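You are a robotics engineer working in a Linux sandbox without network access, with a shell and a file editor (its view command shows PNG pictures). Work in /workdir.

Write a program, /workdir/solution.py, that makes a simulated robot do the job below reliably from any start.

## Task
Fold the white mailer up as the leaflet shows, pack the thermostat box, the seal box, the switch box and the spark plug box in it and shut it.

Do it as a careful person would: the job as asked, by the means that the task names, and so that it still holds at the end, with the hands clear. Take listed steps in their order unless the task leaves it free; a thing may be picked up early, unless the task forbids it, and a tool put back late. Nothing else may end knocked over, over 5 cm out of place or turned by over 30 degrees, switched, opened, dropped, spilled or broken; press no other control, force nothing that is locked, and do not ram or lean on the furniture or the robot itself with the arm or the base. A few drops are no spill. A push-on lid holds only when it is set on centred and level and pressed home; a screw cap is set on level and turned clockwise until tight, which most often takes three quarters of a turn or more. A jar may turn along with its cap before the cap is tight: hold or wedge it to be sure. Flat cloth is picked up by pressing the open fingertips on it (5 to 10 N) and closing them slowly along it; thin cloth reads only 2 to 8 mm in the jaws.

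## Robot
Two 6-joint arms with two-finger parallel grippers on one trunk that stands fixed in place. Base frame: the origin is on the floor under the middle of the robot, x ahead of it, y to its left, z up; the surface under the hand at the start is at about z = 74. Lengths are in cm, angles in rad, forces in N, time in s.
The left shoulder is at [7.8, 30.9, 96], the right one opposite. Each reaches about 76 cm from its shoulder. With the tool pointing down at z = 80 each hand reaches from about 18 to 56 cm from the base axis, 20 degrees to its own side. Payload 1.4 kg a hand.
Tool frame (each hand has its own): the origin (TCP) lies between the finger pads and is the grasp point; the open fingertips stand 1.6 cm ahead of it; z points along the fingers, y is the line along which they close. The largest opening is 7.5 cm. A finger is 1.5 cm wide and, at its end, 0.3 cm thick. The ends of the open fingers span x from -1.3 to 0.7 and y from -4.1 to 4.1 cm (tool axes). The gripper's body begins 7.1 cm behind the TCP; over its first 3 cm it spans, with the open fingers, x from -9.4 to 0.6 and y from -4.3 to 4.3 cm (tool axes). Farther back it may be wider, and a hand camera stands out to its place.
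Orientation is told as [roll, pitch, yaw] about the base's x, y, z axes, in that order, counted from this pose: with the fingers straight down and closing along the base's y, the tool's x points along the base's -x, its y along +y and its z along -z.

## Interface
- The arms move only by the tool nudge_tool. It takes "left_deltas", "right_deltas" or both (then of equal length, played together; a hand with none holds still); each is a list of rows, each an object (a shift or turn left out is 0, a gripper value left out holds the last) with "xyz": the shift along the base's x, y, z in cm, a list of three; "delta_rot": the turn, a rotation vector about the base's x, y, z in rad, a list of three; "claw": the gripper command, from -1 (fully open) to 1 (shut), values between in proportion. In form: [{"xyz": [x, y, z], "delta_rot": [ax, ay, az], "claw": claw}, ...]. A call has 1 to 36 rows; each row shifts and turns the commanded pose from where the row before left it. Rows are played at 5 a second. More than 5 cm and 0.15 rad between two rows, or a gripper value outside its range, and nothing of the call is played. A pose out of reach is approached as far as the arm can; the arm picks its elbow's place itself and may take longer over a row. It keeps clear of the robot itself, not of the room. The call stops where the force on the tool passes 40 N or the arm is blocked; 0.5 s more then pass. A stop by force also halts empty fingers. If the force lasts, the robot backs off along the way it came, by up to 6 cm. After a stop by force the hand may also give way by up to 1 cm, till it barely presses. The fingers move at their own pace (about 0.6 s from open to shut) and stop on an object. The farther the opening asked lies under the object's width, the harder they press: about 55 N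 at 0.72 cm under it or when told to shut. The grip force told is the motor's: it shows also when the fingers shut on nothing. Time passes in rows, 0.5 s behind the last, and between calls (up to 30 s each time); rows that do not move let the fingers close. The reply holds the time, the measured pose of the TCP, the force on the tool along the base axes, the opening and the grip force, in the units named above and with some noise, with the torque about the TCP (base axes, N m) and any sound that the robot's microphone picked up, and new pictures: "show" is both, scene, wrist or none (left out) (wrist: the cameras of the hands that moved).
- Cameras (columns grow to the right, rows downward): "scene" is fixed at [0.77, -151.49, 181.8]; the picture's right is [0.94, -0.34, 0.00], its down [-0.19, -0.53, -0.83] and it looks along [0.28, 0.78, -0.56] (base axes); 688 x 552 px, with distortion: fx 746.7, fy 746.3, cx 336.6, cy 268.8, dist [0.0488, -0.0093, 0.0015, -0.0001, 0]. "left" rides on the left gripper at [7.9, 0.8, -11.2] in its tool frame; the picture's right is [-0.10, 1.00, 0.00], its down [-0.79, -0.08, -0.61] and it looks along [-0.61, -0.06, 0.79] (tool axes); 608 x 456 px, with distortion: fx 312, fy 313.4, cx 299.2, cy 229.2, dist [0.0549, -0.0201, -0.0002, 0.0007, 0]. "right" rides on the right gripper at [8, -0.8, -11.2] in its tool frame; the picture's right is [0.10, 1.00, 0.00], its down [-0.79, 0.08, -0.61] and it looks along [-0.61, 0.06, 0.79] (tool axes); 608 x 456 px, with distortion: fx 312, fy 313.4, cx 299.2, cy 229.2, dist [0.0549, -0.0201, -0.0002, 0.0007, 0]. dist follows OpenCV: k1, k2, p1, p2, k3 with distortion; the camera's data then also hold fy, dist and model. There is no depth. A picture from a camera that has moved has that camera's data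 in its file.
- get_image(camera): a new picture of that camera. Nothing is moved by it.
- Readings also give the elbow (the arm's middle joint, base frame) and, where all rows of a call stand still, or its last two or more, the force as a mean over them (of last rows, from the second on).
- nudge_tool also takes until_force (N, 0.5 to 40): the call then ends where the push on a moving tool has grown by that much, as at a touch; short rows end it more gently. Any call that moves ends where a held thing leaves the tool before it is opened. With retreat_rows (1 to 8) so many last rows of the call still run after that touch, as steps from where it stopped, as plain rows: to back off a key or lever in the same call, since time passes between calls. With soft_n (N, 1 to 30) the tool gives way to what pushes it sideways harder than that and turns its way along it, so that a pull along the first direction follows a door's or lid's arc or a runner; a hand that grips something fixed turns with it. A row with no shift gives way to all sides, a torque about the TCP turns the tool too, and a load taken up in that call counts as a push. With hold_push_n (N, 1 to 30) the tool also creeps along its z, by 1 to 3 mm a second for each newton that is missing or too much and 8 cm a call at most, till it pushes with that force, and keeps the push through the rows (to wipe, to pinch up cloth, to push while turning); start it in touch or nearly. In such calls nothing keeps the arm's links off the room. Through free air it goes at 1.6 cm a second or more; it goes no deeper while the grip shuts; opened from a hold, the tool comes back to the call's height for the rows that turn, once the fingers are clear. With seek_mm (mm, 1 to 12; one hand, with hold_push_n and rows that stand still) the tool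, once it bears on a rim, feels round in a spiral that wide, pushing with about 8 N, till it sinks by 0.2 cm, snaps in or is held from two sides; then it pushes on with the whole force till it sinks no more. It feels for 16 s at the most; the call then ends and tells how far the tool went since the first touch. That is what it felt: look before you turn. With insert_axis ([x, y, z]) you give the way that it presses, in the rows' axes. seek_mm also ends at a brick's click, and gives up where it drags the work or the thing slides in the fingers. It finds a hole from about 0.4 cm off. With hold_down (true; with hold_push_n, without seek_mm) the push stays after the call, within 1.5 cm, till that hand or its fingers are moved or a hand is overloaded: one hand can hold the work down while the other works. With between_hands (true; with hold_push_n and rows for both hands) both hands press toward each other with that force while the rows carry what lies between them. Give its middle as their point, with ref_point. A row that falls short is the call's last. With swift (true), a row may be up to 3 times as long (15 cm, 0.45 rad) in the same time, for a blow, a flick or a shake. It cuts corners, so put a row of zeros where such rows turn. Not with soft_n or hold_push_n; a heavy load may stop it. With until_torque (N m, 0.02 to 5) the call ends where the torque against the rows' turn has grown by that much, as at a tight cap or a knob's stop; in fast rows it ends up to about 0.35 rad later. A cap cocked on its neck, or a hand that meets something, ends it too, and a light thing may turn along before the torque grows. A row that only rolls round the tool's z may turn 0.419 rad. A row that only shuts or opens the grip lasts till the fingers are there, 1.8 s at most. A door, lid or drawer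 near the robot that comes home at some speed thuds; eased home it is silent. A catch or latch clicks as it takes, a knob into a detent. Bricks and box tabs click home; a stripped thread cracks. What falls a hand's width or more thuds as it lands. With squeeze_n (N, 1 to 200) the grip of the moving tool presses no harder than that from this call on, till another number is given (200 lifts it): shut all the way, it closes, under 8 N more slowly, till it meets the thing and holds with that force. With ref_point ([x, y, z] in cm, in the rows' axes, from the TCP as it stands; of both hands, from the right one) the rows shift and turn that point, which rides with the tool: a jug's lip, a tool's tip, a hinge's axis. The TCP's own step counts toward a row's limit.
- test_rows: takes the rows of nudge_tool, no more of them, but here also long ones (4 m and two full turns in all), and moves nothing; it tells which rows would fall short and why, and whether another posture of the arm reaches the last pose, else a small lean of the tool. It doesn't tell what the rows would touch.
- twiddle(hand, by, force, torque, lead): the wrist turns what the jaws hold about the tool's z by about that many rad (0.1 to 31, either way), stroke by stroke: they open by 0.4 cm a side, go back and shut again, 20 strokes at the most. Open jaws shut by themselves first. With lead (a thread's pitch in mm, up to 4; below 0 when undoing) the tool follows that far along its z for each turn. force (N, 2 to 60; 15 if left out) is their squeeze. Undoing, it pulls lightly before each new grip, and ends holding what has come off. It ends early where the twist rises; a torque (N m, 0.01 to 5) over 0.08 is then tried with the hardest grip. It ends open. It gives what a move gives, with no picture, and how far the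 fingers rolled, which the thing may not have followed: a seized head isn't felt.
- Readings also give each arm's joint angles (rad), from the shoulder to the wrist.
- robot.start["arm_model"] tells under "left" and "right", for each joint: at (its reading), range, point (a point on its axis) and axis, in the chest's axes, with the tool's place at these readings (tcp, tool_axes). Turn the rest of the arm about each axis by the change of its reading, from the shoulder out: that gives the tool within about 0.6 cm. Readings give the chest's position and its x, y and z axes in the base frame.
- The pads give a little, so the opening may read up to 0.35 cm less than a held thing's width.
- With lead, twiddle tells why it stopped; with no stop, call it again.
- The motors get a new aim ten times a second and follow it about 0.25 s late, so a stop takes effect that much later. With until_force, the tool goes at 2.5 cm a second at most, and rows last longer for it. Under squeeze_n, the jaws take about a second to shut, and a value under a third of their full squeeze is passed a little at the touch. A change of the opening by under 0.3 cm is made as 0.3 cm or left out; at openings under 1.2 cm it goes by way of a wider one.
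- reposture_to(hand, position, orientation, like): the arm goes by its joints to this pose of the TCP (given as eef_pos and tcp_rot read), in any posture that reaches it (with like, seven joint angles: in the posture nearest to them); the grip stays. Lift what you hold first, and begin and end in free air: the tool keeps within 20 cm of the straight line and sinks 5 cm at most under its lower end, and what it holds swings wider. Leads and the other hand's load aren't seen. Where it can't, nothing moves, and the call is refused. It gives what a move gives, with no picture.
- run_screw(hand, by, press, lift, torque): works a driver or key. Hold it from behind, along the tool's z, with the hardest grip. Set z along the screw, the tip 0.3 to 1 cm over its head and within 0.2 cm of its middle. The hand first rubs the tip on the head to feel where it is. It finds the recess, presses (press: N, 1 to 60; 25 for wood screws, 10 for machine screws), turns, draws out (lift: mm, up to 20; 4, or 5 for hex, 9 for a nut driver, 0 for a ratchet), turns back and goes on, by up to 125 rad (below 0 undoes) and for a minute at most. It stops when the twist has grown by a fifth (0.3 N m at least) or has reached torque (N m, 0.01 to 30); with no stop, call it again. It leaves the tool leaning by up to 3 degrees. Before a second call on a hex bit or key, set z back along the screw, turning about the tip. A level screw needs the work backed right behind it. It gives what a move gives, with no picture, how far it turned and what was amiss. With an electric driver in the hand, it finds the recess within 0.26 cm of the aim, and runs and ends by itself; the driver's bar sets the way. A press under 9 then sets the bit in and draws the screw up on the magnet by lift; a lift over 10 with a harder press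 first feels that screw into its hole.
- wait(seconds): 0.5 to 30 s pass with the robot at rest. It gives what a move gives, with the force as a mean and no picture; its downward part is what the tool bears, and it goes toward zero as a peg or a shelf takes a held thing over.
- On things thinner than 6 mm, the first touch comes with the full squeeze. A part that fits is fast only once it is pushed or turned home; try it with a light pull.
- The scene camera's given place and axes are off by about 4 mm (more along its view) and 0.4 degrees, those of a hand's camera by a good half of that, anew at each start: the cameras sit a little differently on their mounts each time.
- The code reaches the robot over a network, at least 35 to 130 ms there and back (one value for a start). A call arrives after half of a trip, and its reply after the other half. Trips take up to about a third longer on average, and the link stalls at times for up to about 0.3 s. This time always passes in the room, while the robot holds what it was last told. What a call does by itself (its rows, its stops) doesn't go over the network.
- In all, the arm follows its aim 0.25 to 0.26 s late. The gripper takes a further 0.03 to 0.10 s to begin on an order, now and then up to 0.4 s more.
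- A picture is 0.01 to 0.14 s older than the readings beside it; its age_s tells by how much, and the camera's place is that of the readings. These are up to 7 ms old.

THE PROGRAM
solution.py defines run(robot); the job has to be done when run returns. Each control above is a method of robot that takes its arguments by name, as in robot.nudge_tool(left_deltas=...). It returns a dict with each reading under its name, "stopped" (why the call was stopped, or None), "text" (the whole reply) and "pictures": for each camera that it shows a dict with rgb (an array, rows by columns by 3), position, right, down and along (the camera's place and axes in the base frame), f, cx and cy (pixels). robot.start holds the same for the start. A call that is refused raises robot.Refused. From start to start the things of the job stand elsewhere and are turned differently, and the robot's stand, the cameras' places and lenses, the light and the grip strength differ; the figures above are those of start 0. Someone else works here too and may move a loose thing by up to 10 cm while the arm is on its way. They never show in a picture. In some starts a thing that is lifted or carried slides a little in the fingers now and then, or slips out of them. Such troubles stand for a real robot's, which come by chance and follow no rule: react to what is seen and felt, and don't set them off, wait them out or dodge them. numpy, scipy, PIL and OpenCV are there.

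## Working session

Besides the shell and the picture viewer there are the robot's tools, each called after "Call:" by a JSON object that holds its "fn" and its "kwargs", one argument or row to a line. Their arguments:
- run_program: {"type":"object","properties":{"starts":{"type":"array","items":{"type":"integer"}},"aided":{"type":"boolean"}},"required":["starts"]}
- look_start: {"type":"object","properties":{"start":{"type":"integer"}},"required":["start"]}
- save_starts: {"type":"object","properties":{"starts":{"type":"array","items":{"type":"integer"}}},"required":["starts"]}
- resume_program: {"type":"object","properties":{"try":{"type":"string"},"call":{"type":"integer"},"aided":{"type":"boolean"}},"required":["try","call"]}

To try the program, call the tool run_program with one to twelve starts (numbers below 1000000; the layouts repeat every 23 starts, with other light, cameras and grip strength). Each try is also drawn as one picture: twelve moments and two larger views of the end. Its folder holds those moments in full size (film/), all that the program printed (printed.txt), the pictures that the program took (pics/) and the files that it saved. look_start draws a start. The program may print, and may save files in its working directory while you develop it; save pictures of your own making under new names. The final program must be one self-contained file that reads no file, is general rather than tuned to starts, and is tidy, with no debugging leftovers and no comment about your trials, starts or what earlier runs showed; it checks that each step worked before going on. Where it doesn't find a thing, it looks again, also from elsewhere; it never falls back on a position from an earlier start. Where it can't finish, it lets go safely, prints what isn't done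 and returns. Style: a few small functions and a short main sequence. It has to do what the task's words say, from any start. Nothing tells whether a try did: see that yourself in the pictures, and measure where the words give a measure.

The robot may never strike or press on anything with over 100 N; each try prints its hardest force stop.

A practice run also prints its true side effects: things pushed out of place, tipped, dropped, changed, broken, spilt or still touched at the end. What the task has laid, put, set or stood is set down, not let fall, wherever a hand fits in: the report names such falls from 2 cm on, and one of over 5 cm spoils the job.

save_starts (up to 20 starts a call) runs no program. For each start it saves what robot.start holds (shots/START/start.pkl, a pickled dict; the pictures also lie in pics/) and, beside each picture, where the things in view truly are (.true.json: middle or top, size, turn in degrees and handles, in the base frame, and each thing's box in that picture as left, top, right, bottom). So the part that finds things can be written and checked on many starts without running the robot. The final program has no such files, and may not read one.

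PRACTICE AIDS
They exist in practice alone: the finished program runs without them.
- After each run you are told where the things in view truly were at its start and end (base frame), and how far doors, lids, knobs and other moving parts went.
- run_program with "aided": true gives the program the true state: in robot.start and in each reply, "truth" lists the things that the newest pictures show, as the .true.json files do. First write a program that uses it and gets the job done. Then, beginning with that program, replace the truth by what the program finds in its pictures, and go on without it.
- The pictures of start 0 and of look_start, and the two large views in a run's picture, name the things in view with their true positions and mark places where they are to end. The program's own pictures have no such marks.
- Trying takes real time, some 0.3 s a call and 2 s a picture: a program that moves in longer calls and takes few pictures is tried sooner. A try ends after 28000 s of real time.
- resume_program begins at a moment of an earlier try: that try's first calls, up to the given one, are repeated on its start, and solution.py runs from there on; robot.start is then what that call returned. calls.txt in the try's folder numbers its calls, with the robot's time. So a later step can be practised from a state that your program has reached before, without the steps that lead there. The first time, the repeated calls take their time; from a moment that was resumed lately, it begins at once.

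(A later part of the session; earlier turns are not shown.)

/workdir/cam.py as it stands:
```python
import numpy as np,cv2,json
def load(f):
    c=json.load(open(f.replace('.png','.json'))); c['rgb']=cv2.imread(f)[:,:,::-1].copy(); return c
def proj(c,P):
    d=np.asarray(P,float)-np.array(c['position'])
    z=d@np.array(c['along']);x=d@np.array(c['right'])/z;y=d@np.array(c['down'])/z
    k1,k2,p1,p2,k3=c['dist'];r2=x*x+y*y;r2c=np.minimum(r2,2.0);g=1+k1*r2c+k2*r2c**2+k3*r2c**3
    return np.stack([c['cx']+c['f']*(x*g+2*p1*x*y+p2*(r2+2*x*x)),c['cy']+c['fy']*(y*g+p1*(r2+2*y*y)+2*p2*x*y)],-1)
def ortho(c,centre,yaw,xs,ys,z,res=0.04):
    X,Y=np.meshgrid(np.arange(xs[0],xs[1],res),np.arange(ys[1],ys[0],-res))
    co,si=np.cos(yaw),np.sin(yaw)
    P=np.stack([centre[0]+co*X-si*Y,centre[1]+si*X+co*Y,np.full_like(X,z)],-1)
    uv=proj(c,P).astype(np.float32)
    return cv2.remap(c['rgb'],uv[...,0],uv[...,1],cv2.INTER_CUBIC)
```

```bash
cd /workdir; for r in 030 031 032 033 034 035 036 037 038 039 040 041 042 043 044 045 046 049; do d=$(ls -d runs/${r}_* 2>/dev/null | head -1); [ -f $d/log.txt ] && { echo "== $d"; grep -E "^(look|#)" $d/log.txt | sed 's/  */ /g;s/t=[0-9]* //' | cut -c1-170 | uniq; }; done | head -120; cat t1.py; ls shots
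```

```text
== runs/030_start9
# peels
== runs/031_start9
# peels
look [38.8, 1.6, 74.2] yaw -6.0 tilt 0 
look [38.8, 1.7, 74.2] yaw -6.0 tilt 0 F=6
look [38.9, 2.7, 74.2] yaw -7.0 tilt 0 F=9
look [38.9, 3.1, 74.2] yaw -7.0 tilt 0 
look [38.9, 3.0, 74.2] yaw -7.0 tilt 0 T=15
# back
look [39.0, 3.3, 74.1] yaw -7.0 tilt 0 B=82 F=19 Lid=1 T=15
# front
== runs/032_start9
# front
look [39.0, 3.3, 74.1] yaw -7.0 tilt 0 B=82 F=84 Lid=1 T=15
# turn
look [40.2, -0.3, 74.2] yaw -90.0 tilt 0 B=80 F=89 Lfe=-7 Lid=1 Rfe=-7
# ears_right
look [40.2, -0.3, 74.2] yaw -90.0 tilt 0 B=66 F=89 Lfe=-7 Rbe=83 Rfe=83
# ears_left
look [40.3, -0.4, 74.2] yaw -90.0 tilt 0 B=66 F=90 Lfe=-7 Rbe=83 Rfe=83
look [40.4, -0.3, 74.2] yaw -90.0 tilt 0 B=67 F=90 Lbe=87 Rbe=83 Rfe=83
# side_left
== runs/033_start9
# side_left
look [40.4, -0.7, 74.2] yaw -91.0 tilt 0 B=67 F=90 Li=68 Lo=51 Rbe=83 Rfe=83
# side_right
look [40.5, -0.7, 74.2] yaw -92.0 tilt 0 B=67 F=88 Lbe=87 Lo=44 Rbe=83 Rfe=83
look [40.5, -0.1, 74.2] yaw -92.0 tilt 0 B=67 F=89 Lbe=87 Lfe=86 Lo=44 Rbe=83 Rfe=88 Ri=69 Ro=52 Rt=34
== runs/034_start9
# upright
look [40.4, -0.3, 74.2] yaw -90.0 tilt 0 B=82 F=90 Lfe=86 Lid=1 Lw=2 Rbe=83 Rfe=83
# side_left
look [40.3, -0.7, 74.2] yaw -90.0 tilt 0 B=80 F=90 Lfe=86 Li=66 Lt=39 Rbe=83 Rfe=83
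# side_right
look [40.3, -0.6, 74.2] yaw -91.0 tilt 0 B=79 F=89 Lbe=87 Lfe=86 Li=70 Lo=45 Lt=40 Lw=1 Rfe=83
look [40.3, -0.1, 74.2] yaw -91.0 tilt 0 B=80 F=90 Lbe=87 Lfe=86 Li=66 Lo=43 Lt=38 Lw=1 Rfe=88 Ri=66 Rt=40
== runs/035_start9
# side_left
look [40.3, -0.7, 74.2] yaw -90.0 tilt 0 B=80 F=89 Lfe=86 Li=64 Lt=39 Rbe=83 Rfe=83
# side_right
look [40.5, -0.7, 74.2] yaw -91.0 tilt 0 B=79 F=88 Lbe=87 Lfe=86 Li=64 Lo=45 Lt=39 Lw=1 Rfe=83
== runs/036_start9
# pin
look [40.7, 0.0, 74.1] yaw -89.0 tilt 0 B=79 F=90 Lfe=-7 Rbe=90 Rfe=90
# ears_left
look [40.8, 0.0, 74.1] yaw -89.0 tilt 0 B=79 F=90 Lbe=86 Rbe=90 Rfe=90
# side_left
look [41.5, 0.1, 74.1] yaw -87.0 tilt 0 F=90 Lbe=90 Li=120 Lo=90 Lt=60 Rbe=90 Rfe=90
# side_right
look [41.7, 0.2, 74.2] yaw -87.0 tilt 0 B=79 F=90 Lbe=90 Li=120 Lo=90 Rfe=88
look [42.2, -0.2, 74.2] yaw -87.0 tilt 0 F=90 Lbe=90 Li=119 Lo=90 Rbe=90 Rfe=90 Ri=115 Ro=90 Rt=65
look [28.6, 9.3, 79.2] yaw -105.0 tilt 78 B=78 F=81 Lbe=84 Lfe=87 Li=71 Lo=53 Lt=37 Ri=66 Rt=36
== runs/037_start9
# back
look [38.0, -3.2, 74.1] yaw -5.0 tilt 0 B=61 F=19 T=17
# front
look [38.0, -3.2, 74.1] yaw -5.0 tilt 0 B=61 F=84 Lfe=-8 Rfe=-8 T=17
# turn
look [40.3, -0.4, 74.2] yaw -90.0 tilt 0 B=59 F=89 Lfe=-8 Rfe=-8
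# ears_right
look [40.3, -0.4, 74.2] yaw -90.0 tilt 0 B=49 F=89 Lfe=-8 Rbe=81 Rfe=88
# upright_right
look [40.3, -0.4, 74.2] yaw -90.0 tilt 0 B=49 F=89 Lfe=-8 Rbe=81 Rfe=88
# side_right
look [40.6, -0.4, 74.2] yaw -90.0 tilt 0 B=53 F=90 Lfe=-8 Rfe=88 Ri=62 Rt=26
== runs/038_start9
# back
look [38.9, 3.1, 74.1] yaw -7.0 tilt 0 B=91 F=19 Lbe=-29 Rbe=-29 T=12
# front
look [39.4, 3.1, 74.1] yaw -7.0 tilt 0 B=84 F=84 Lbe=-29 Rbe=-29 T=16
# turn
look [40.3, -0.3, 74.2] yaw -90.0 tilt 0 B=84 F=89 Lfe=-6 Rfe=-6
# ears_right
look [40.3, -0.2, 74.2] yaw -90.0 tilt 0 B=77 F=89 Lbe=-29 Rbe=83 Rfe=73
# upright_right
look [40.3, -0.2, 74.2] yaw -90.0 tilt 0 B=92 F=89 Lfe=-6 Lid=1 Rbe=83 Rfe=73 Rw=1
# side_right
look [40.4, 0.0, 74.2] yaw -90.0 tilt 0 B=90 F=89 Lfe=-6 Lid=1 Rfe=88
== runs/039_start9
# side_right
look [41.1, 1.2, 74.2] yaw -88.0 tilt 0 B=84 F=88 Lfe=-7 Li=1 Lid=1 Lt=1 Rfe=88 Ri=1 Rt=12
== runs/040_start9
# side_right
look [40.5, -0.1, 74.2] yaw -90.0 tilt 0 B=86 F=89 Lbe=-28 Lfe=-6 Lid=1 Rfe=88 Rt=57
== runs/041_start9
# side_right
look [40.5, -0.1, 74.2] yaw -90.0 tilt 0 B=86 F=90 Lbe=-28 Lfe=-6 Lid=1 Rfe=88 Rt=55
== runs/042_start9
# side_right
# seat
== runs/043_start9
# seat
== runs/044_start9
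# seat
== runs/045_start9
# seat
look [44.1, -3.8, 74.1] yaw -94.0 tilt 0 F=89 Rbe=89 Rfe=89 Ri=97 Ro=90 Rt=82 Rw=1 T=16
look [44.1, -3.5, 74.2] yaw -94.0 tilt 0 B=89 F=89 Rbe=89 Rfe=89 Ri=98 Ro=90 Rt=82 Rw=1
# ears_left
look [44.8, -4.1, 74.3] yaw -97.0 tilt 1 F=89 Lbe=-28 Lw=75 Rbe=90 Rfe=90 Ri=94 Ro=90 Rt=86
# side_left
== runs/046_start9
# seat
look [40.5, -0.1, 74.1] yaw -90.0 tilt 0 F=89 Lfe=-6 Lid=1 Rbe=89 Rfe=89 Ri=97 Ro=90 Rt=82 Rw=1 T=16
look [40.6, 0.0, 74.2] yaw -90.0 tilt 0 B=88 F=89 Lfe=-6 Lid=1 Rbe=89 Rfe=89 Ri=98 Ro=90 Rt=82 Rw=1
# ears_left
look [40.7, 0.0, 74.2] yaw -91.0 tilt 0 Lbe=88 Lfe=89 Lw=1 Rbe=89 Rfe=90 Ri=97 Ro=90 Rt=84
# side_left
look [40.6, 0.1, 74.1] yaw -91.0 tilt 0 F=90 Lbe=90 Lfe=90 Li=99 Lo=90 Rbe=90 Rfe=90 Ri=96 Ro=90 Rt=84 Rw=1
look [40.6, 0.3, 74.1] yaw -91.0 tilt 0 Lfe=89 Li=98 Lo=90 Lt=81 Lw=1 Rfe=89 Ro=90 Rt=84 Rw=1
# pack
look [40.6, 0.3, 74.1] yaw -91.0 tilt 0 Lfe=89 Li=98 Lo=90 Lt=81 Lw=1 Rfe=89 Ro=90 Rt=84 Rw=1
look [40.6, 0.3, 74.1] yaw -91.0 tilt 0 Lfe=89 Lo=90 Lt=81 Lw=1 Rfe=89 Ri=96 Ro=90 Rt=84 Rw=1
# wing_left
look [40.7, 0.3, 74.2] yaw -91.0 tilt 1 B=89 Lid=-2 Lt=81 Lw=1 Rbe=89 Ri=96 Ro=90 Rt=84 Rw=1 T=20
look [40.9, 0.1, 74.1] yaw -91.0 tilt 0 Lfe=89 Li=98 Lo=90 Lt=81 Lw=89 Rfe=89 Ro=90 Rt=84 Rw=1
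# wing_right
look [41.1, 0.2, 74.2] yaw -92.0 tilt 0 B=90 Lbe=89 Li=98 Lo=90 Lt=81 Lw=89 Rt=84 Rw=1 T=19
look [41.1, 0.2, 74.3] yaw -92.0 tilt 1 B=90 Lbe=89 Li=98 Lid=-1 Lo=90 Lt=81 Lw=89 Rt=84 Rw=91 T=22
from cam import *
import glob
np.set_printoptions(precision=2,suppress=True,linewidth=200)
T={}
hand=[];plot={}
for f in sorted(glob.glob('shots/*/pics/000_[lr]*.png')):
    c=load(f);im=cv2.GaussianBlur(c['rgb'].astype(np.float32),(0,0),.8);r,g,b=im.transpose(2,0,1);V=im.max(2)
    u=(b-r)/(b+r+10);v=(2*g-r-b)/(2*g+r+b+20)
    own=np.percentile(V[425:455,200:420],[50,95]);fing=max(np.percentile(V[330:345,115:135],90),np.percentile(V[330:345,495:520],90))
    ok=V>90;hand.append([*own,fing,np.median(V[:200]),np.percentile(u[ok],25),np.percentile(v[ok],50)])
    for x in json.load(open(f.replace('.png','.true.json')))['things']:
        if x['name'].startswith('white') or 'box' not in x: continue
        k=[k for k in x if 'box' in k or 'picture' in k][0];l,t,rr,bb=[int(a) for a in x[k]]
        if min(l,t)<12 or rr>596 or bb>330: continue
        T.setdefault(x['name'],[]).append(cv2.resize(c['rgb'][t-12:bb+12,l-12:rr+12,::-1],(80,80)))
        sl=np.s_[t-8:bb+8,l-8:rr+8];m=V[sl]>70;P=plot.setdefault(x['name'],np.zeros((320,320)))
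        P+=np.histogram2d(v[sl][m]-hand[-1][5],u[sl][m]-hand[-1][4],320,[[-.8,.8],[-.8,.8]])[0]
hand=np.array(hand);print(np.percentile(hand,[0,10,50,90,100],axis=0));print(np.percentile(hand[:,2]/hand[:,1],[0,50,100]),np.percentile(hand[:,2]/hand[:,3],[0,50,100]))
rows=[np.hstack((v+[v[0]*0]*20)[:20]) for v in T.values()]
pl=[]
for k,P in plot.items():
    im=cv2.applyColorMap(np.clip(np.log1p(P)*60,0,255).astype(np.uint8)[::-1],cv2.COLORMAP_HOT)
    for i in range(0,320,40): cv2.line(im,(i,0),(i,320),(90,90,0));cv2.line(im,(0,i),(320,i),(90,90,0))
    cv2.putText(im,k,(4,14),0,.5,(255,255,255));pl.append(im)
pl=(pl+[pl[0]*0]*5)[:5]
cv2.imwrite('/tmp/a.png',np.vstack(rows+[np.hstack(pl)]))
0
1
10
101
11
12
124
13
14
147
15
16
17
170
18
19
2
20
21
22
23
24
25
3
32
4
5
55
6
7
78
8
9
```

```bash
cd /workdir; for d in $(grep -l "# place" runs/*/log.txt | tail -2); do echo == $d; awk '/# place/{p=1} /# peels/{p=0} p' $d | sed 's/  */ /g' | cut -c1-190; done; grep -h -o "heard:[^']*" runs/*/log.txt | sort | uniq -c; awk '/# side_left/{p=1} /# pack/{p=0} p' runs/046*/log.txt | sed 's/  */ /g' | cut -c1-130
```

```text
== runs/027_start9/log.txt
# place
box grip 5.11 5.2 12.4
box grip 3.15 3.2 7.3
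 l [40.21 10.11 73.76] e [ 0.77 -0.43 0.54] load 5.2 F [ 4.8 -3.2 9. ] t=40 [39.0, -3.1, 74.1] yaw -79.0 tilt 0 
 r [ 35.76 -15.86 74.35] e [ 1.12 0.17 -0.05] load 6.7 F [-9.1 -1.3 15.3] t=40 [39.0, -3.1, 74.1] yaw -79.0 tilt 0 
 l [35.26 12.28 73.87] e [ 1.16 -1.09 0.43] load 4.2 F [ 6.7 -1.1 9.4] t=41 [39.1, -1.0, 74.1] yaw -63.0 tilt 0 
 r [ 40.3 -13.89 74.4 ] e [ 0.22 -0.29 -0.1 ] load 6.7 F [-8.1 -4. 14.4] t=41 [39.1, -1.0, 74.1] yaw -63.0 tilt 0 
 l [31.61 12.26 73.96] e [ 0.46 -0.86 0.34] load 3.9 F [ 6.2 1. 10.1] t=43 [38.9, 0.5, 74.1] yaw -49.0 tilt 0 
 r [ 43.83 -11.38 74.33] e [ 0.1 -0.02 -0.03] load 6.8 F [-7.7 -6.5 12.5] t=43 [38.9, 0.5, 74.1] yaw -49.0 tilt 0 
look t=45 [38.9, 0.5, 74.2] yaw -49.0 tilt 0 
 l [40.35 14.26 73.74] e [ 0.4 -0.6 0.56] load 5.5 F [ 6.7 -1.3 10.6] t=51 [38.7, 0.8, 74.2] yaw -38.0 tilt 0 
 r [36.22 -9.54 74.33] e [ 0.79 0.01 -0.03] load 6.6 F [-9.2 0.9 16.5] t=51 [38.7, 0.8, 74.2] yaw -38.0 tilt 0 
 l [35.2 14.31 73.92] e [ 0.95 -0.82 0.38] load 4.8 F [7.1 0.7 9.4] t=53 [38.9, 1.2, 74.2] yaw -23.0 tilt 0 
 r [39.87 -9.57 74.38] e [ 0.03 -0.13 -0.08] load 6.6 F [-9.3 -2.4 15.5] t=53 [38.9, 1.2, 74.2] yaw -23.0 tilt 0 
 l [30.96 12.67 73.99] e [ 0.8 -0.7 0.31] load 4.4 F [5.8 2.3 8.4] t=55 [38.8, 1.7, 74.2] yaw -8.0 tilt 0 
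 r [42.89 -8.33 74.38] e [-0.28 -0.53 -0.08] load 6.2 F [-8.2 -4.7 13.7] t=55 [38.8, 1.7, 74.2] yaw -8.0 tilt 0 
look t=57 [38.8, 1.7, 74.2] yaw -8.0 tilt 0 
 l [39.06 14.99 73.83] e [ 0.18 -0.37 0.47] load 5.8 F [ 7.5 1.2 10.5] t=62 [38.6, 1.5, 74.2] yaw -6.0 tilt 0 
 r [37.61 -8.39 74.34] e [ 0.44 0.24 -0.04] load 6.1 F [-7.8 3.1 16.1] t=62 [38.6, 1.5, 74.2] yaw -6.0 tilt 0 
 l [37.09 14.31 73.89] e [ 0.47 -0.26 0.41] load 5.5 F [6.8 1.7 9.3] t=63 [38.4, 1.1, 74.2] yaw -2.0 tilt 0 
 r [38.27 -9.12 74.31] e [ 0.48 0.39 -0.01] load 6.3 F [-7.9 2.4 14.1] t=63 [38.4, 1.1, 74.2] yaw -2.0 tilt 0 
 l [35.7 13.58 73.93] e [ 0.19 -0.25 0.37] load 5.4 F [ 6.8 1.1 10.2] t=64 [38.2, 0.7, 74.2] yaw 1.0 tilt 0 
 r [38.95 -9.63 74.3 ] e [ 0.51 0.44 -0. ] load 6.5 F [-9. 1.1 15.5] t=64 [38.2, 0.7, 74.2] yaw 1.0 tilt 0 
look t=66 [38.2, 0.7, 74.2] yaw 1.0 tilt 0 
look t=69 [38.2, 0.7, 74.2] yaw 1.0 tilt 0 
CHECKPOINT place 40
# front
shut A [ 0.95 0.28 -0.21] B [-5.97 0.28 -0.45] op 6.93 g 10 t=83 [38.2, 0.6, 74.1] yaw 1.0 tilt 0 
45 A [ 0.75 0.36 -0.16] B [-3.1 0.38 2.37] op 4.61 g 0 t=86 [38.2, 0.6, 74.1] yaw 1.0 tilt 0 F=7
shut A [ 1.18 0.03 -0.21] B [-5.75 0.04 -0.47] op 6.93 g 13 t=100 [38.2, 0.8, 74.1] yaw 1.0 tilt 0 F=7
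45 A [ 0.52 0.01 -0.08] B [-3.95 0.08 2.95] op 5.40 g 7 t=103 [38.2, 1.1, 74.1] yaw 1.0 tilt 0 F=41
under tip [ 4.58 -0.14 0.44] err [-0.01 -0.13 0.05] F [0.9 1.2 0.2] op 0.00 t=118 [38.1, 1.6, 74.1] yaw 0.0 tilt 0 F=18
 r [ 3.15 -0.09 3. ] e [0.28 0.09 0.11] load 24.0 F [ 3. 1.8 -6. ] t=120 [38.1, 1.6, 74.1] yaw 0.0 tilt 0 F=43
 r [ 0.92 -0.11 4.73] e [ 0.18 0.11 -0.24] load 21.4 F [ 4.3 -0.4 -2.9] t=121 [38.1, 1.6, 74.1] yaw 0.0 tilt 0 F=80
 r [-1.9 -0.12 4.45] e [ 0.3 0.12 -0.12] load 16.1 F [ 3.9 -2.1 1.6] t=122 [38.1, 1.6, 74.1] yaw 0.0 tilt 0 F=115
 r [-3.38 -0.19 3.25] e [-0.38 0.19 -0.56] load 28.4 F [ 7. -3. 8.4] t=123 [38.1, 1.6, 74.1] yaw 0.0 tilt 0 F=138 Lfe=-6 Rfe=-6
 r [-3.62 -0.21 3.03] e [-0.13 0.21 -0.34] load 35.0 F [ 6.2 -2.6 9. ] t=124 [38.1, 1.6, 74.1] yaw 0.0 tilt 0 F=142 Lfe=-15 Rfe=-15
held t=129 [38.1, 1.6, 74.1] yaw 0.0 tilt 0 F=143 Lfe=-18 Rfe=-18
back t=131 [38.1, 1.6, 74.1] yaw 0.0 tilt 0 F=83 Lfe=-6 Rfe=-6
look t=137 [38.1, 1.6, 74.2] yaw 0.0 tilt 0 F=83 Lfe=-6
CHECKPOINT front 77
# back
shut A [ 1.38 -0.22 -0.2 ] B [-5.53 -0.26 -0.4 ] op 6.91 g 11 t=147 [38.1, 1.8, 74.2] yaw 0.0 tilt 0 
45 A [ 1.42 -0.1 -0.11] B [-2.45 -0.14 2.23] op 4.52 g 0 t=150 [38.1, 1.9, 74.2] yaw 0.0 tilt 0 T=12
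under tip [20.24 -0.13 0.23] err [ 0.46 -0.2 -0.03] F [ 4.1 -2.9 -2.5] op 0.00 t=169 [38.1, 1.9, 74.1] yaw 0.0 tilt 0 F=71 Lfe=-6 Lid=1 Rfe=-6 T=13
 l [15.3 -0.08 8.01] e [-0.08 0.08 -0.42] load 27.2 F [ 3.3 -2.6 -2.1] t=171 [38.1, 1.9, 74.1] yaw 0.0 tilt 0 B=20 F=71 Lfe=-6 Lid=12 Rfe=-6 T=18
 l [ 4.93 0.28 10.42] e [ 0.29 -0.28 -0.74] load 14.9 F [ 2.4 -3.8 -1. ] t=173 [38.1, 1.9, 74.1] yaw 0.0 tilt 0 B=62 F=71 Lfe=-6 Lid=10 Rfe=-6 T=14
 l [-0.43 0.28 6.25] e [ 0.04 -0.28 -0.24] load 14.8 F [ 3.2 -0.1 1.5] t=175 [38.1, 1.9, 74.1] yaw 0.0 tilt 0 B=95 F=71 Lfe=-6 Lid=3 Rfe=-6 T=14
 >> None ['the right forearm leant on something, up to 6 N']
 l [-2.83 0.36 4.59] e [ 0.35 -0.36 -0.68] load 18.1 F [4. 3.6 4.1] t=176 [38.1, 1.9, 74.1] yaw 0.0 tilt 0 B=121 F=71 Lfe=-6 Lid=-3 Rfe=-6
 >> None ['the right forearm leant on something, up to 5 N']
 l [-3.75 0.36 3.79] e [-0.01 -0.36 -1.1 ] load 32.0 F [7.2 4.5 8.8] t=177 [38.1, 1.9, 74.1] yaw 0.0 tilt 0 B=133 F=71 Lfe=-6 Lid=-17 Rfe=-6 Rw=-1
 l [-3.86 0.34 3.63] e [ 0.1 -0.34 -0.94] load 43.1 F [ 7.3 2.9 11.7] t=178 [38.1, 1.9, 74.1] yaw 0.0 tilt 0 B=135 F=70 Lfe=-6 Lid=-20 Rfe=-6 Rw=-2
held t=183 [38.1, 1.9, 74.1] yaw 0.0 tilt 0 B=136 F=70 Lbe=-3 Lfe=-6 Lid=-22 Rbe=-3 Rfe=-6 Rw=-2
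 >> None ['the right forearm leant on something, up to 8 N']
back t=187 [38.1, 1.9, 74.1] yaw 0.0 tilt 0 B=125 F=70 Lbe=-1 Lfe=-6 Lid=-5 Rbe=-1 Rfe=-6 Rw=-1
look t=194 [38.1, 1.9, 74.1] yaw 0.0 tilt 0 B=76 F=70 Lbe=-1 Lfe=-6 Lid=-6 Rbe=-1 Rw=-1 T=12
CHECKPOINT back 105
== runs/028_start9/log.txt
# place
box grip 5.11 5.2 12.4
box grip 3.15 3.2 7.3
 l [40.45 9.85 73.76] e [ 0.53 -0.17 0.54] load 5.5 F [ 6.7 -3.5 11.9] t=40 [39.2, -3.1, 74.1] yaw -79.0 tilt 0 
 r [ 35.89 -15.81 74.32] e [ 0.99 0.12 -0.02] load 6.6 F [-9.5 -0.7 17.4] t=40 [39.2, -3.1, 74.1] yaw -79.0 tilt 0 
 l [35.22 12.31 73.85] e [ 1.2 -1.12 0.45] load 4.4 F [ 6.4 -2. 9.3] t=41 [39.2, -0.7, 74.1] yaw -60.0 tilt 0 
 r [ 41.02 -13.63 74.34] e [-0.51 -0.56 -0.04] load 6.1 F [-6.7 -3.6 12.4] t=41 [39.2, -0.7, 74.1] yaw -60.0 tilt 0 
 l [31.67 12.16 73.95] e [ 0.4 -0.77 0.35] load 4.1 F [ 5.7 0.5 10. ] t=43 [38.9, 0.6, 74.1] yaw -48.0 tilt 0 
 r [ 43.98 -11.37 74.38] e [-0.05 -0.03 -0.08] load 6.0 F [-6.5 -5.6 13.2] t=43 [38.9, 0.6, 74.1] yaw -48.0 tilt 0 
look t=45 [38.9, 0.6, 74.2] yaw -47.0 tilt 0 
 l [40.2 14.36 73.77] e [ 0.55 -0.64 0.53] load 5.4 F [ 7.3 -0.7 10.5] t=51 [38.7, 0.8, 74.2] yaw -36.0 tilt 0 
 r [36.48 -9.47 74.31] e [ 0.55 0.13 -0.01] load 6.4 F [-9.2 1.5 15.9] t=51 [38.7, 0.8, 74.2] yaw -36.0 tilt 0 
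 l [35.43 14.31 73.9 ] e [ 0.72 -0.79 0.4 ] load 4.9 F [6.6 1. 9.5] t=53 [38.7, 1.1, 74.2] yaw -21.0 tilt 0 
 r [39.72 -9.51 74.34] e [ 0.15 -0.03 -0.04] load 6.5 F [-9. -2.4 14.5] t=53 [38.7, 1.1, 74.2] yaw -21.0 tilt 0 
 l [31.26 12.77 73.97] e [ 0.5 -0.79 0.33] load 4.8 F [ 6.3 1.6 10.7] t=55 [38.8, 1.6, 74.2] yaw -6.0 tilt 0 
 r [42.88 -8.35 74.39] e [-0.33 -0.4 -0.09] load 6.1 F [-7.3 -4.7 15.6] t=55 [38.8, 1.6, 74.2] yaw -6.0 tilt 0 
look t=56 [38.8, 1.6, 74.2] yaw -6.0 tilt 0 
look t=59 [38.8, 1.6, 74.2] yaw -6.0 tilt 0 
CHECKPOINT place 33
# front
shut A [ 0.95 0.27 -0.24] B [-5.93 0.25 -0.48] op 6.88 g 10 t=73 [38.8, 1.5, 74.1] yaw -6.0 tilt 0 
45 A [ 0.69 0.2 -0.1 ] B [-3.09 0.22 2.42] op 4.54 g 0 t=76 [38.8, 1.5, 74.1] yaw -6.0 tilt 0 F=7
shut A [ 0.95 -0.04 -0.21] B [-5.83 -0. -0.45] op 6.79 g 14 t=89 [38.8, 1.6, 74.1] yaw -6.0 tilt 0 F=7
45 A [ 0.39 -0.1 -0.1 ] B [-4.09 -0.04 2.91] op 5.40 g 15 t=92 [38.9, 2.0, 74.1] yaw -7.0 tilt 0 F=41
under tip [4.57 0.1 0.39] err [-0.03 0.1 0.04] F [ 2.12 -0.85 2.5 ] op 0.00 t=109 [38.8, 2.3, 74.1] yaw -7.0 tilt 0 F=18
 r [3.21 0.08 3.29] e [ 0.09 -0.08 -0.05] load 21.3 F [ 2.82 2.46 -6.8 ] t=111 [38.8, 2.3, 74.2] yaw -7.0 tilt 0 F=46
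 r [0.45 0.18 4.91] e [ 0.2 -0.18 -0.33] load 18.6 F [ 4.49 -0.46 -2.9 ] t=112 [38.8, 2.3, 74.1] yaw -7.0 tilt 0 F=87
 r [-2.35 -0.16 4.09] e [ 0.08 0.16 -0.07] load 17.6 F [ 4.36 -1.88 2.9 ] t=113 [38.8, 2.3, 74.1] yaw -7.0 tilt 0 F=123
 r [-3.51 -0.16 2.9 ] e [-0.34 0.16 -0.34] load 53.5 F [10.91 -1.88 13.7 ] t=114 [38.8, 2.3, 74.1] yaw -7.0 tilt 0 F=143 Lfe=-14 Rfe=-14
 r [-3.72 -0.2 2.48] e [-0.3 0.2 -0.2] load 58.2 F [ 9.87 -2.42 15.6 ] t=116 [38.8, 2.3, 74.1] yaw -7.0 tilt 0 F=148 Lfe=-32 Rfe=-32
 r [-3.91 -0.18 2.18] e [-0.11 0.18 0.1 ] load 57.4 F [ 7.2 -1.23 11.6 ] t=117 [38.8, 2.3, 74.1] yaw -7.0 tilt 0 F=154 Lfe=-52 Rfe=-52
held t=120 [38.8, 2.3, 74.1] yaw -7.0 tilt 0 F=159 Lfe=-70 Rfe=-70
back t=123 [38.8, 2.3, 74.1] yaw -7.0 tilt 0 F=91 Lfe=-37 Rfe=-37
look t=130 [38.8, 2.3, 74.2] yaw -7.0 tilt 0 F=91 Rfe=-37
CHECKPOINT front 71
# back
shut A [ 1.4 -0.26 -0.28] B [-5.42 -0.28 -0.47] op 6.82 g 13 t=142 [38.8, 2.4, 74.2] yaw -7.0 tilt 0 
45 A [ 1.23 -0.23 -0.19] B [-3.78 -0.19 2.91] op 5.89 g 4 t=145 [38.8, 2.3, 74.2] yaw -7.0 tilt 0 T=42
under tip [20.09 0.01 -0.02] err [ 0.32 -0.05 -0.27] F [ 4.6 -2.96 -2.7 ] op 0.00 t=163 [38.8, 2.2, 74.1] yaw -7.0 tilt 0 F=84 Lfe=-37 Rfe=-37 T=16
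 l [15.57 -0.13 7.65] e [-0.35 0.13 -0.07] load 30.5 F [ 5.19 -2.89 -2.6 ] t=165 [38.8, 2.2, 74.1] yaw -7.0 tilt 0 B=18 F=84 Lfe=-37 Lid=13 Rfe=-37 T=23
 l [ 4.72 0.28 11.18] e [ 0.5 -0.28 -1.49] load 8.3 F [ 2.78 -1.27 0.7 ] t=167 [38.8, 2.2, 74.1] yaw -7.0 tilt 0 B=39 F=84 Lfe=-37 Lid=52 Rfe=-37 T=17
 >> None ['the right forearm leant on something, up to 6 N']
 l [0.07 0.16 7.71] e [-0.46 -0.16 -1.7 ] load 23.3 F [ 9.66 2.6 10.3 ] t=169 [38.8, 2.2, 74.1] yaw -7.0 tilt 0 B=76 F=84 Lid=45 Rfe=-37 T=15
 >> None ['the right forearm leant on something, up to 14 N']
 l [-3.3 0.08 7.27] e [ 0.82 -0.08 -3.36] load 49.8 F [ 6.32 2.69 13.7 ] t=170 [38.8, 2.1, 74.1] yaw -7.0 tilt 0 B=107 F=80 Lid=22 T=-46
 >> None ['the right forearm leant on something, up to 5 N']
 l [-3.31 -0.22 3.88] e [ 0.37 0.22 -0.31] load 39.2 F [ 5.77 -0.2 7.5 ] t=171 [38.8, 2.1, 74.1] yaw -7.0 tilt 0 B=129 F=80 Lid=-24 Rfe=-37
holder out t=176 [38.5, 1.0, 74.1] yaw -8.0 tilt 0 B=126 F=78 Lid=-2 T=-21
 l [-4.28 0.51 1.9 ] e [ 0.27 -0.51 0.38] load 49.0 F [ 2.95 3.08 12. ] t=177 [38.1, 0.2, 74.1] yaw -8.0 tilt 0 B=137 F=78 Lbe=-2 Rbe=-2 T=-20
 l [-4.3 0.47 1.87] e [ 0.28 -0.47 0.41] load 42.6 F [2.96 1.37 9.3 ] t=178 [38.1, 0.2, 74.1] yaw -8.0 tilt 0 B=138 F=78 Lbe=-4 Rbe=-4 T=-20
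 l [-4.31 0.47 1.88] e [ 0.29 -0.47 0.4 ] load 36.2 F [1.92 2.45 8.2 ] t=179 [38.1, 0.2, 74.1] yaw -8.0 tilt 0 B=138 F=78 Lbe=-5 Rbe=-5 T=-20
held t=183 [38.1, 0.2, 74.1] yaw -8.0 tilt 0 B=138 F=78 Lbe=-6 Rbe=-6 T=-20
back t=187 [38.0, -1.0, 74.1] yaw -7.0 tilt 0 B=79 F=78 Lfe=-31 Rbe=-1 Rfe=-31 T=-20
look t=191 [38.0, -1.0, 74.1] yaw -7.0 tilt 0 B=79 F=78 Lbe=-1 Lfe=-31 Rfe=-31 T=-20
CHECKPOINT back 103
# turn
grip 0.23
look t=207 [40.1, -0.3, 74.2] yaw -90.0 tilt 0 B=77 F=90 Lbe=-1 Lfe=-31 Rfe=-31
CHECKPOINT turn 110
# ears_right
 r [ 3.26 -0.66 2.8 ] e [ 0.26 0.66 -1.49] load 2.4 F [ 0.3 -1.72 -2.19] t=214 [40.1, -0.3, 74.2] yaw -90.0 tilt 0 B=77 F=90 Lfe=-31 Rbe=-1 Rfe=-33
 r [ 1.56 -0.36 3.41] e [ 0.13 0.36 -0.42] load 0.8 F [ 0.3 -2.12 -2.49] t=215 [40.1, -0.3, 74.2] yaw -90.0 tilt 0 F=90 Lfe=-31 Rbe=-1 Rfe=-33
 r [-0.48 0.11 2.97] e [-0.21 -0.11 0.39] load 1.2 F [ 0.4 -2.02 -2.29] t=216 [40.1, -0.3, 74.2] yaw -90.0 tilt 0 F=90 Lfe=-31 Rbe=-1 Rfe=-33
 r [-2.54 0.23 1.68] e [-0.18 -0.23 0.41] load 0.3 F [0.1 1.52 3.49] t=217 [40.1, -0.3, 74.2] yaw -90.0 tilt 0 B=77 F=90 Lfe=-31 Rbe=-1 Rfe=-33
 r [-2.73 0.15 1.92] e [-0.06 -0.15 0.07] load 0.1 F [0.4 1.42 2.89] t=219 [40.1, -0.3, 74.2] yaw -90.0 tilt 0 B=77 F=90 Lfe=-31 Rbe=-1 Rfe=-33
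held t=222 [40.1, -0.3, 74.2] yaw -90.0 tilt 0 B=77 F=90 Lfe=-31 Rbe=-1 Rfe=-33
back t=224 [40.1, -0.3, 74.2] yaw -90.0 tilt 0 B=77 F=90 Lfe=-31 Rbe=-1 Rfe=-33
 r [ 3.44 -1.05 2.43] e [ 0.08 1.05 -1.12] load 4.0 F [ 2.4 -0.86 -2.46] t=230 [40.1, -0.3, 74.2] yaw -90.0 tilt 1 B=87 F=90 Lfe=-31 Rbe=40 Rfe=-33
 r [ 1.81 -0.53 3.39] e [-0.13 0.53 -0.41] load 3.9 F [ 2.4 -1.59 -3.76] t=231 [40.1, -0.3, 74.3] yaw -90.0 tilt 1 B=78 F=91 Lfe=-31 Rbe=70 Rfe=-33
 r [-0.66 -0.35 3.69] e [-0.02 0.35 -0.33] load 4.6 F [2.1 2.53 3.26] t=233 [40.1, -0.3, 74.2] yaw -90.0 tilt 0 B=74 F=90 Lfe=-31 Rbe=108 Rfe=-33
 r [-2.63 0.39 1.78] e [-0.09 -0.39 0.31] load 3.2 F [1.8 1.11 2.72] t=234 [40.1, -0.3, 74.1] yaw -90.0 tilt 0 B=63 F=90 Lfe=-31 Rbe=142 Rfe=-33
 r [-2.72 0.46 1.62] e [-0.07 -0.46 0.37] load 1.4 F [2.7 0.96 2.48] t=235 [40.1, -0.3, 74.1] yaw -90.0 tilt 0 B=62 F=90 Lfe=-31 Rbe=143 Rfe=-33
held t=239 [40.1, -0.3, 74.1] yaw -90.0 tilt 0 B=62 F=90 Lfe=-31 Rbe=144 Rfe=-33
back t=241 [40.1, -0.3, 74.2] yaw -90.0 tilt 0 B=62 F=90 Lfe=-31 Rbe=83 Rfe=-33
look t=241 [40.1, -0.3, 74.2] yaw -90.0 tilt 0 B=62 F=90 Lfe=-31 Rbe=83 Rfe=-33
CHECKPOINT ears_right 129
# ears_left
grip 0.22
look t=256 [40.2, -0.3, 74.2] yaw -90.0 tilt 0 B=62 F=90 Lfe=-31 Rbe=83 Rfe=-33
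 l [ 3.26 -0.5 2.85] e [ 0.26 0.5 -1.55] load 2.2 F [ 1.4 -1.12 -2.39] t=261 [40.2, -0.3, 74.2] yaw -90.0 tilt 0 F=90 Lfe=-31 Rbe=83 Rfe=-33
 l [ 1.38 -0.17 3.47] e [ 0.3 0.17 -0.48] load 0.0 F [ 1. -2.11 -1.99] t=262 [40.2, -0.3, 74.2] yaw -90.0 tilt 0 F=90 Lfe=-31 Rbe=83 Rfe=-33
 l [-0.63 0.21 3.23] e [-0.06 -0.21 0.13] load 0.1 F [ 0.7 -1.71 -1.39] t=263 [40.2, -0.3, 74.2] yaw -90.0 tilt 0 F=90 Lfe=-31 Rbe=83 Rfe=-33
 l [-2.62 0.21 1.96] e [-0.1 -0.21 0.13] load 0.0 F [-0.6 1.52 3.49] t=264 [40.2, -0.3, 74.2] yaw -90.0 tilt 0 B=62 F=90 Lfe=-31 Rbe=83 Rfe=-33
 l [-2.69 0.03 2.12] e [-0.1 -0.03 -0.13] load 0.6 F [0.3 2.43 3.68] t=266 [40.2, -0.3, 74.2] yaw -90.0 tilt 0 B=62 F=90 Lfe=-31 Rbe=83 Rfe=-33
held t=269 [40.2, -0.3, 74.2] yaw -90.0 tilt 0 B=62 F=90 Lfe=-31 Rbe=83 Rfe=-33
back t=272 [40.2, -0.3, 74.2] yaw -90.0 tilt 0 F=90 Lfe=-31 Rbe=83 Rfe=-33
 l [ 3.66 -0.45 2.01] e [-0.14 0.45 -0.71] load 5.4 F [ 5.5 2.26 -1.3 ] t=276 [40.2, -0.3, 74.1] yaw -90.0 tilt 0 F=90 Lbe=44 Lfe=-31 Rbe=83 Rfe=-33
 l [ 1.1 -0.33 3.42] e [ 0.58 0.33 -0.43] load 2.3 F [ 1.5 0.5 -2.9] t=278 [40.2, -0.3, 74.2] yaw -90.0 tilt 0 F=90 Lbe=84 Lfe=-31 Rbe=83 Rfe=-33
 l [-0.93 -0.14 3.44] e [ 0.25 0.14 -0.08] load 1.0 F [1.7 0.36 2.11] t=280 [40.2, -0.3, 74.2] yaw -90.0 tilt 0 B=64 F=89 Lbe=112 Lfe=-31 Rbe=83 Rfe=-33
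 l [-2.78 -0.14 2.16] e [ 0.06 0.14 -0.07] load 1.4 F [2.5 0.2 3.72] t=281 [40.2, -0.3, 74.2] yaw -90.0 tilt 0 B=61 F=89 Lbe=144 Rbe=83 Rfe=-33
 l [-2.94 -0.01 1.92] e [0.15 0.01 0.07] load 0.0 F [ 2.6 -0.13 4.78] t=282 [40.2, -0.3, 74.2] yaw -90.0 tilt 0 B=60 F=89 Lbe=147 Rbe=83 Rfe=-33
held t=286 [40.2, -0.3, 74.2] yaw -90.0 tilt 0 B=60 F=89 Lbe=148 Rbe=83 Rfe=-33
back t=288 [40.2, -0.3, 74.2] yaw -90.0 tilt 0 F=89 Lbe=85 Lfe=-31 Rbe=83 Rfe=-33
look t=288 [40.2, -0.3, 74.2] yaw -90.0 tilt 0 F=89 Lbe=85 Lfe=-31 Rbe=83 Rfe=-33
CHECKPOINT ears_left 157
# side_left
lifted t=293 [40.1, -0.2, 75.5] yaw -90.0 tilt 15 B=60 F=74 Lfe=-31 Rbe=83 Rfe=-33
under t=296 [40.3, -1.1, 75.5] yaw -91.0 tilt 12 B=61 F=78 Lfe=-31 Li=2 Lo=4 Lt=2 Rbe=83 Rfe=-33
down t=298 [40.4, -1.1, 74.2] yaw -91.0 tilt 0 B=61 F=90 Lfe=-31 Li=6 Lo=10 Lt=7 Rbe=83 Rfe=-33
 l [ 6.17 -0.19 8.51] e [ 1.02 0.19 -0.98] load 0.4 F [ 1.4 2.1 -0.8] t=299 [40.4, -1.1, 74.2] yaw -91.0 tilt 0 F=90 Lbe=85 Lfe=-31 Li=8 Lo=46 Lt=9 Rbe=83 Rfe=-33
 l [-0.1 -0.19 10.53] e [ 0.18 0.19 -0.12] load 0.0 F [ 0.9 2.4 -0.2] t=301 [40.4, -1.1, 74.2] yaw -91.0 tilt 0 F=90 Lbe=85 Lfe=-50 Li=8 Lo=80 Lt=10 Rbe=83 Rfe=-33
 l [-4.15 -0.56 9.72] e [ 1.6 0.56 -0.26] load 6.7 F [ 3.1 -1.9 1.5] t=303 [40.4, -1.1, 74.2] yaw -91.0 tilt 0 F=90 Lbe=89 Lfe=-68 Li=13 Lo=90 Lt=32 Rbe=83 Rfe=-33
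 l [-3.54 -0.31 7.54] e [ 0.99 0.43 -0.03] load 2.8 F [ 2.6 -2.2 1.5] t=304 [40.5, -1.1, 74.2] yaw -91.0 tilt 0 F=90 Lbe=86 Lfe=-57 Li=13 Lo=84 Lt=65 Rbe=83 Rfe=-33
 l [-2.56 -0.11 6.08] e [ 0.8 0.2 -0.83] load 8.8 F [ 1. -2.5 9.6] t=306 [40.5, -1.1, 74.1] yaw -91.0 tilt 0 F=90 Lbe=86 Lfe=-49 Li=18 Lo=79 Lt=80 Rbe=83 Rfe=-33
 l [-2.18 -0.03 5.88] e [ 0.46 0.09 -2.73] load 17.7 F [ 1.3 -11.2 25. ] t=308 [40.5, -1.1, 74.1] yaw -91.0 tilt 0 F=90 Lbe=92 Lfe=-55 Li=16 Lo=84 Lt=79 Rbe=83 Rfe=-33
 l [-1.69 -0.15 5.31] e [ 0.92 0.19 -3.44] load 24.3 F [ 0.2 -14.7 33.7] t=309 [40.5, -1.1, 74.1] yaw -91.0 tilt 0 F=90 Lbe=104 Lfe=-68 Li=11 Lo=90 Lt=78 Rbe=83 Rfe=-33
pinch 0.00 tip [-1.93 0.81 5.79] err [-1.58 0.8 3.77] F [ 3.8 -9.8 24.7] op 0.00 t=311 [40.6, -1.1, 74.1] yaw -92.0 tilt 0 F=90 Lbe=106 Lfe=-69 Li=10 Lo=90 Lt=79 Rbe=83 Rfe=-33
open t=312 [40.6, -1.1, 74.1] yaw -92.0 tilt 0 F=90 Lbe=102 Lfe=-64 Li=8 Lo=88 Lt=81 Rbe=83 Rfe=-33
away t=315 [40.6, -1.1, 74.2] yaw -92.0 tilt 0 B=62 F=90 Lfe=-38 Li=6 Lt=45 Rbe=83 Rfe=-33
look t=315 [40.6, -1.1, 74.2] yaw -92.0 tilt 0 B=62 F=90 Lfe=-38 Li=6 Lt=45 Rbe=83 Rfe=-33
CHECKPOINT side_left 177
# side_right
grip 0.25
look t=330 [40.5, -1.2, 74.2] yaw -93.0 tilt 0 B=62 F=88 Lbe=85 Lfe=-38 Li=6 Lo=49 Lt=45 Rbe=83 Rfe=-33
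lifted t=335 [40.1, -1.2, 75.8] yaw -94.0 tilt 17 B=63 F=72 Lbe=85 Lfe=-38 Li=6 Lo=49 Lt=45 Rfe=-33
under t=338 [40.1, -0.7, 75.8] yaw -94.0 tilt 16 F=73 Lbe=85 Lfe=-38 Li=6 Lo=49 Lt=45 Rfe=-33 Ro=2
down t=340 [40.4, -0.4, 74.2] yaw -93.0 tilt 0 F=90 Lbe=85 Lfe=-38 Li=6 Lo=49 Lt=45 Rfe=-33 Ri=4 Ro=9 Rt=4
 r [ 6.49 -0.09 8.22] e [ 0.7 0.09 -0.69] load 6.9 F [ 1.43 3.38 -1.3 ] t=341 [40.4, -0.4, 74.2] yaw -93.0 tilt 0 F=90 Lbe=85 Lfe=-38 Li=6 Lo=49 Lt=45 Rfe=-33 Ri=8 Ro=42 Rt=9
 r [-0.11 -0.21 10.48] e [ 0.2 0.21 -0.07] load 3.1 F [ 1.06 2.76 -0.9 ] t=343 [40.4, -0.4, 74.2] yaw -93.0 tilt 0 F=90 Lfe=-38 Li=6 Lo=49 Lt=45 Rbe=84 Rfe=-50 Ri=8 Ro=80 Rt=10
 r [-3.96 -0.47 9.71] e [ 1.4 0.47 -0.25] load 8.8 F [ 3.72 -2.11 1.8 ] t=345 [40.4, -0.4, 74.2] yaw -93.0 tilt 0 F=90 Lfe=-38 Li=6 Lo=49 Lt=45 Rbe=89 Rfe=-68 Ri=13 Ro=90 Rt=33
 r [-3.39 -0.3 7.55] e [ 0.83 0.42 -0.04] load 5.5 F [ 2.08 -3.3 1.6 ] t=346 [40.4, -0.4, 74.1] yaw -93.0 tilt 0 F=90 Lfe=-38 Li=6 Lo=49 Lt=45 Rbe=86 Rfe=-56 Ri=14 Ro=83 Rt=68
 r [-2.42 -0.15 6.18] e [ 0.66 0.24 -0.93] load 12.2 F [ 1.78 -3.31 10. ] t=348 [40.4, -0.4, 74.1] yaw -93.0 tilt 0 F=90 Lfe=-38 Li=6 Lo=49 Lt=45 Rbe=85 Rfe=-53 Ri=21 Ro=81 Rt=78
 r [-1.86 0.05 5.91] e [ 0.14 0.01 -2.76] load 20.5 F [ 0.32 -11.9 27.7 ] t=349 [40.4, -0.4, 74.1] yaw -93.0 tilt 0 F=90 Lfe=-38 Li=6 Lo=49 Lt=45 Rbe=86 Rfe=-59 Ri=23 Ro=84 Rt=77
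 r [-1.03 2.08 5.58] e [ 0.26 -2.05 -3.71] load 24.8 F [ 0.21 -9.8 27.2 ] t=350 [40.4, -0.4, 74.1] yaw -93.0 tilt 0 F=90 Lfe=-38 Lo=49 Lt=45 Rbe=87 Rfe=-61 Ri=36 Ro=85 Rt=73
pinch 0.97 tip [-1.32 2.36 6.03] err [-1.03 2.36 4.07] F [ 3.9 -9.41 21.7 ] op 0.97 t=355 [40.4, -0.4, 74.1] yaw -93.0 tilt 0 F=90 Lfe=-38 Lo=49 Lt=45 Rbe=95 Rfe=-73 Ri=59 Ro=90 Rt=67
open t=356 [40.4, -0.4, 74.1] yaw -93.0 tilt 0 F=90 Lfe=-38 Li=6 Lo=49 Lt=45 Rbe=88 Ri=37 Ro=86 Rt=62
away t=359 [40.4, -0.4, 74.2] yaw -93.0 tilt 0 B=64 F=90 Lbe=85 Lfe=-38 Li=6 Lo=49 Lt=45 Rfe=-41 Ri=28 Rt=41
look t=359 [40.4, -0.4, 74.2] yaw -93.0 tilt 0 B=64 F=90 Lbe=85 Lfe=-38 Li=6 Lo=49 Lt=45 Rfe=-41 Ri=28 Rt=41
CHECKPOINT side_right 205
      6 heard: click
# side_left
lifted t=393 [40.3, -0.1, 75.3] yaw -91.0 tilt 7 B=89 F=90 Rbe=89 Rfe=89 Ri=97 Ro=90 Rt=84 Rw=1
under t=396 [40.3, 0.0, 75.4] yaw -90.0 tilt 7 B=89 F=90 Rbe=89 Rfe=89 Ri=97 Ro=90 Rt=84 Rw=1
down t=398 [40.5, 0.1, 74.3] yaw -90.0 tilt 1 B=89 F=90 Li=6 Lo=12 Lt=7 Rbe=90 Rfe=90 Ri=97 Ro=90 Rt=84 Rw=1
up 3.38 tip [1.18 0.08 7.53] err [-0.37 -0.26 0.35] F [ 1.1 2.8 -0.6] op 3.38 t=401 [40.5, 0.1, 74.2] yaw -90.0 tilt 0 Lbe=90 Lfe=
top 3.40 tip [-0.39 0.06 5.31] err [ 0.14 -0.2 0. ] F [ 1.2 -1.8 3.3] op 3.40 t=403 [40.5, 0.1, 74.1] yaw -90.0 tilt 0 Lbe=89 Lfe=
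down 3.10 tip [-1.38 0.38 1.75] err [-0.03 0.38 0.65] F [ 2.1 -2.4 3.3] op 3.10 t=406 [40.5, 0.1, 74.1] yaw -90.0 tilt 0 F=90 Lbe=
close 0.92 tip [-0.43 0.41 1.66] err [0.11 0.58 0.65] F [-1.5 1.7 2.2] op 0.92 t=407 [40.6, 0.1, 74.1] yaw -91.0 tilt 0 F=90 Lbe=9
pinch 0.86 tip [-0.48 0.43 1.68] err [0.06 0.6 0.67] F [-0. 0.8 0.2] op 0.86 t=408 [40.6, 0.1, 74.1] yaw -91.0 tilt 0 F=90 Lbe=90 
 >> ['heard: click']
press tip [ 8.61 -1.22 1.61] err [ 0.09 -0.29 -0.73] F [-0. 0.6 11.7] op 0.95 t=415 [40.6, 0.1, 74.1] yaw -91.0 tilt 0 F=90 Lbe=90
look t=416 [40.6, 0.1, 74.1] yaw -91.0 tilt 0 F=90 Lbe=90 Lfe=90 Li=99 Lo=90 Rbe=90 Rfe=90 Ri=96 Ro=90 Rt=84 Rw=1
look t=427 [40.6, 0.3, 74.1] yaw -91.0 tilt 0 Lfe=89 Li=98 Lo=90 Lt=81 Lw=1 Rfe=89 Ro=90 Rt=84 Rw=1
CHECKPOINT side_left 245
```

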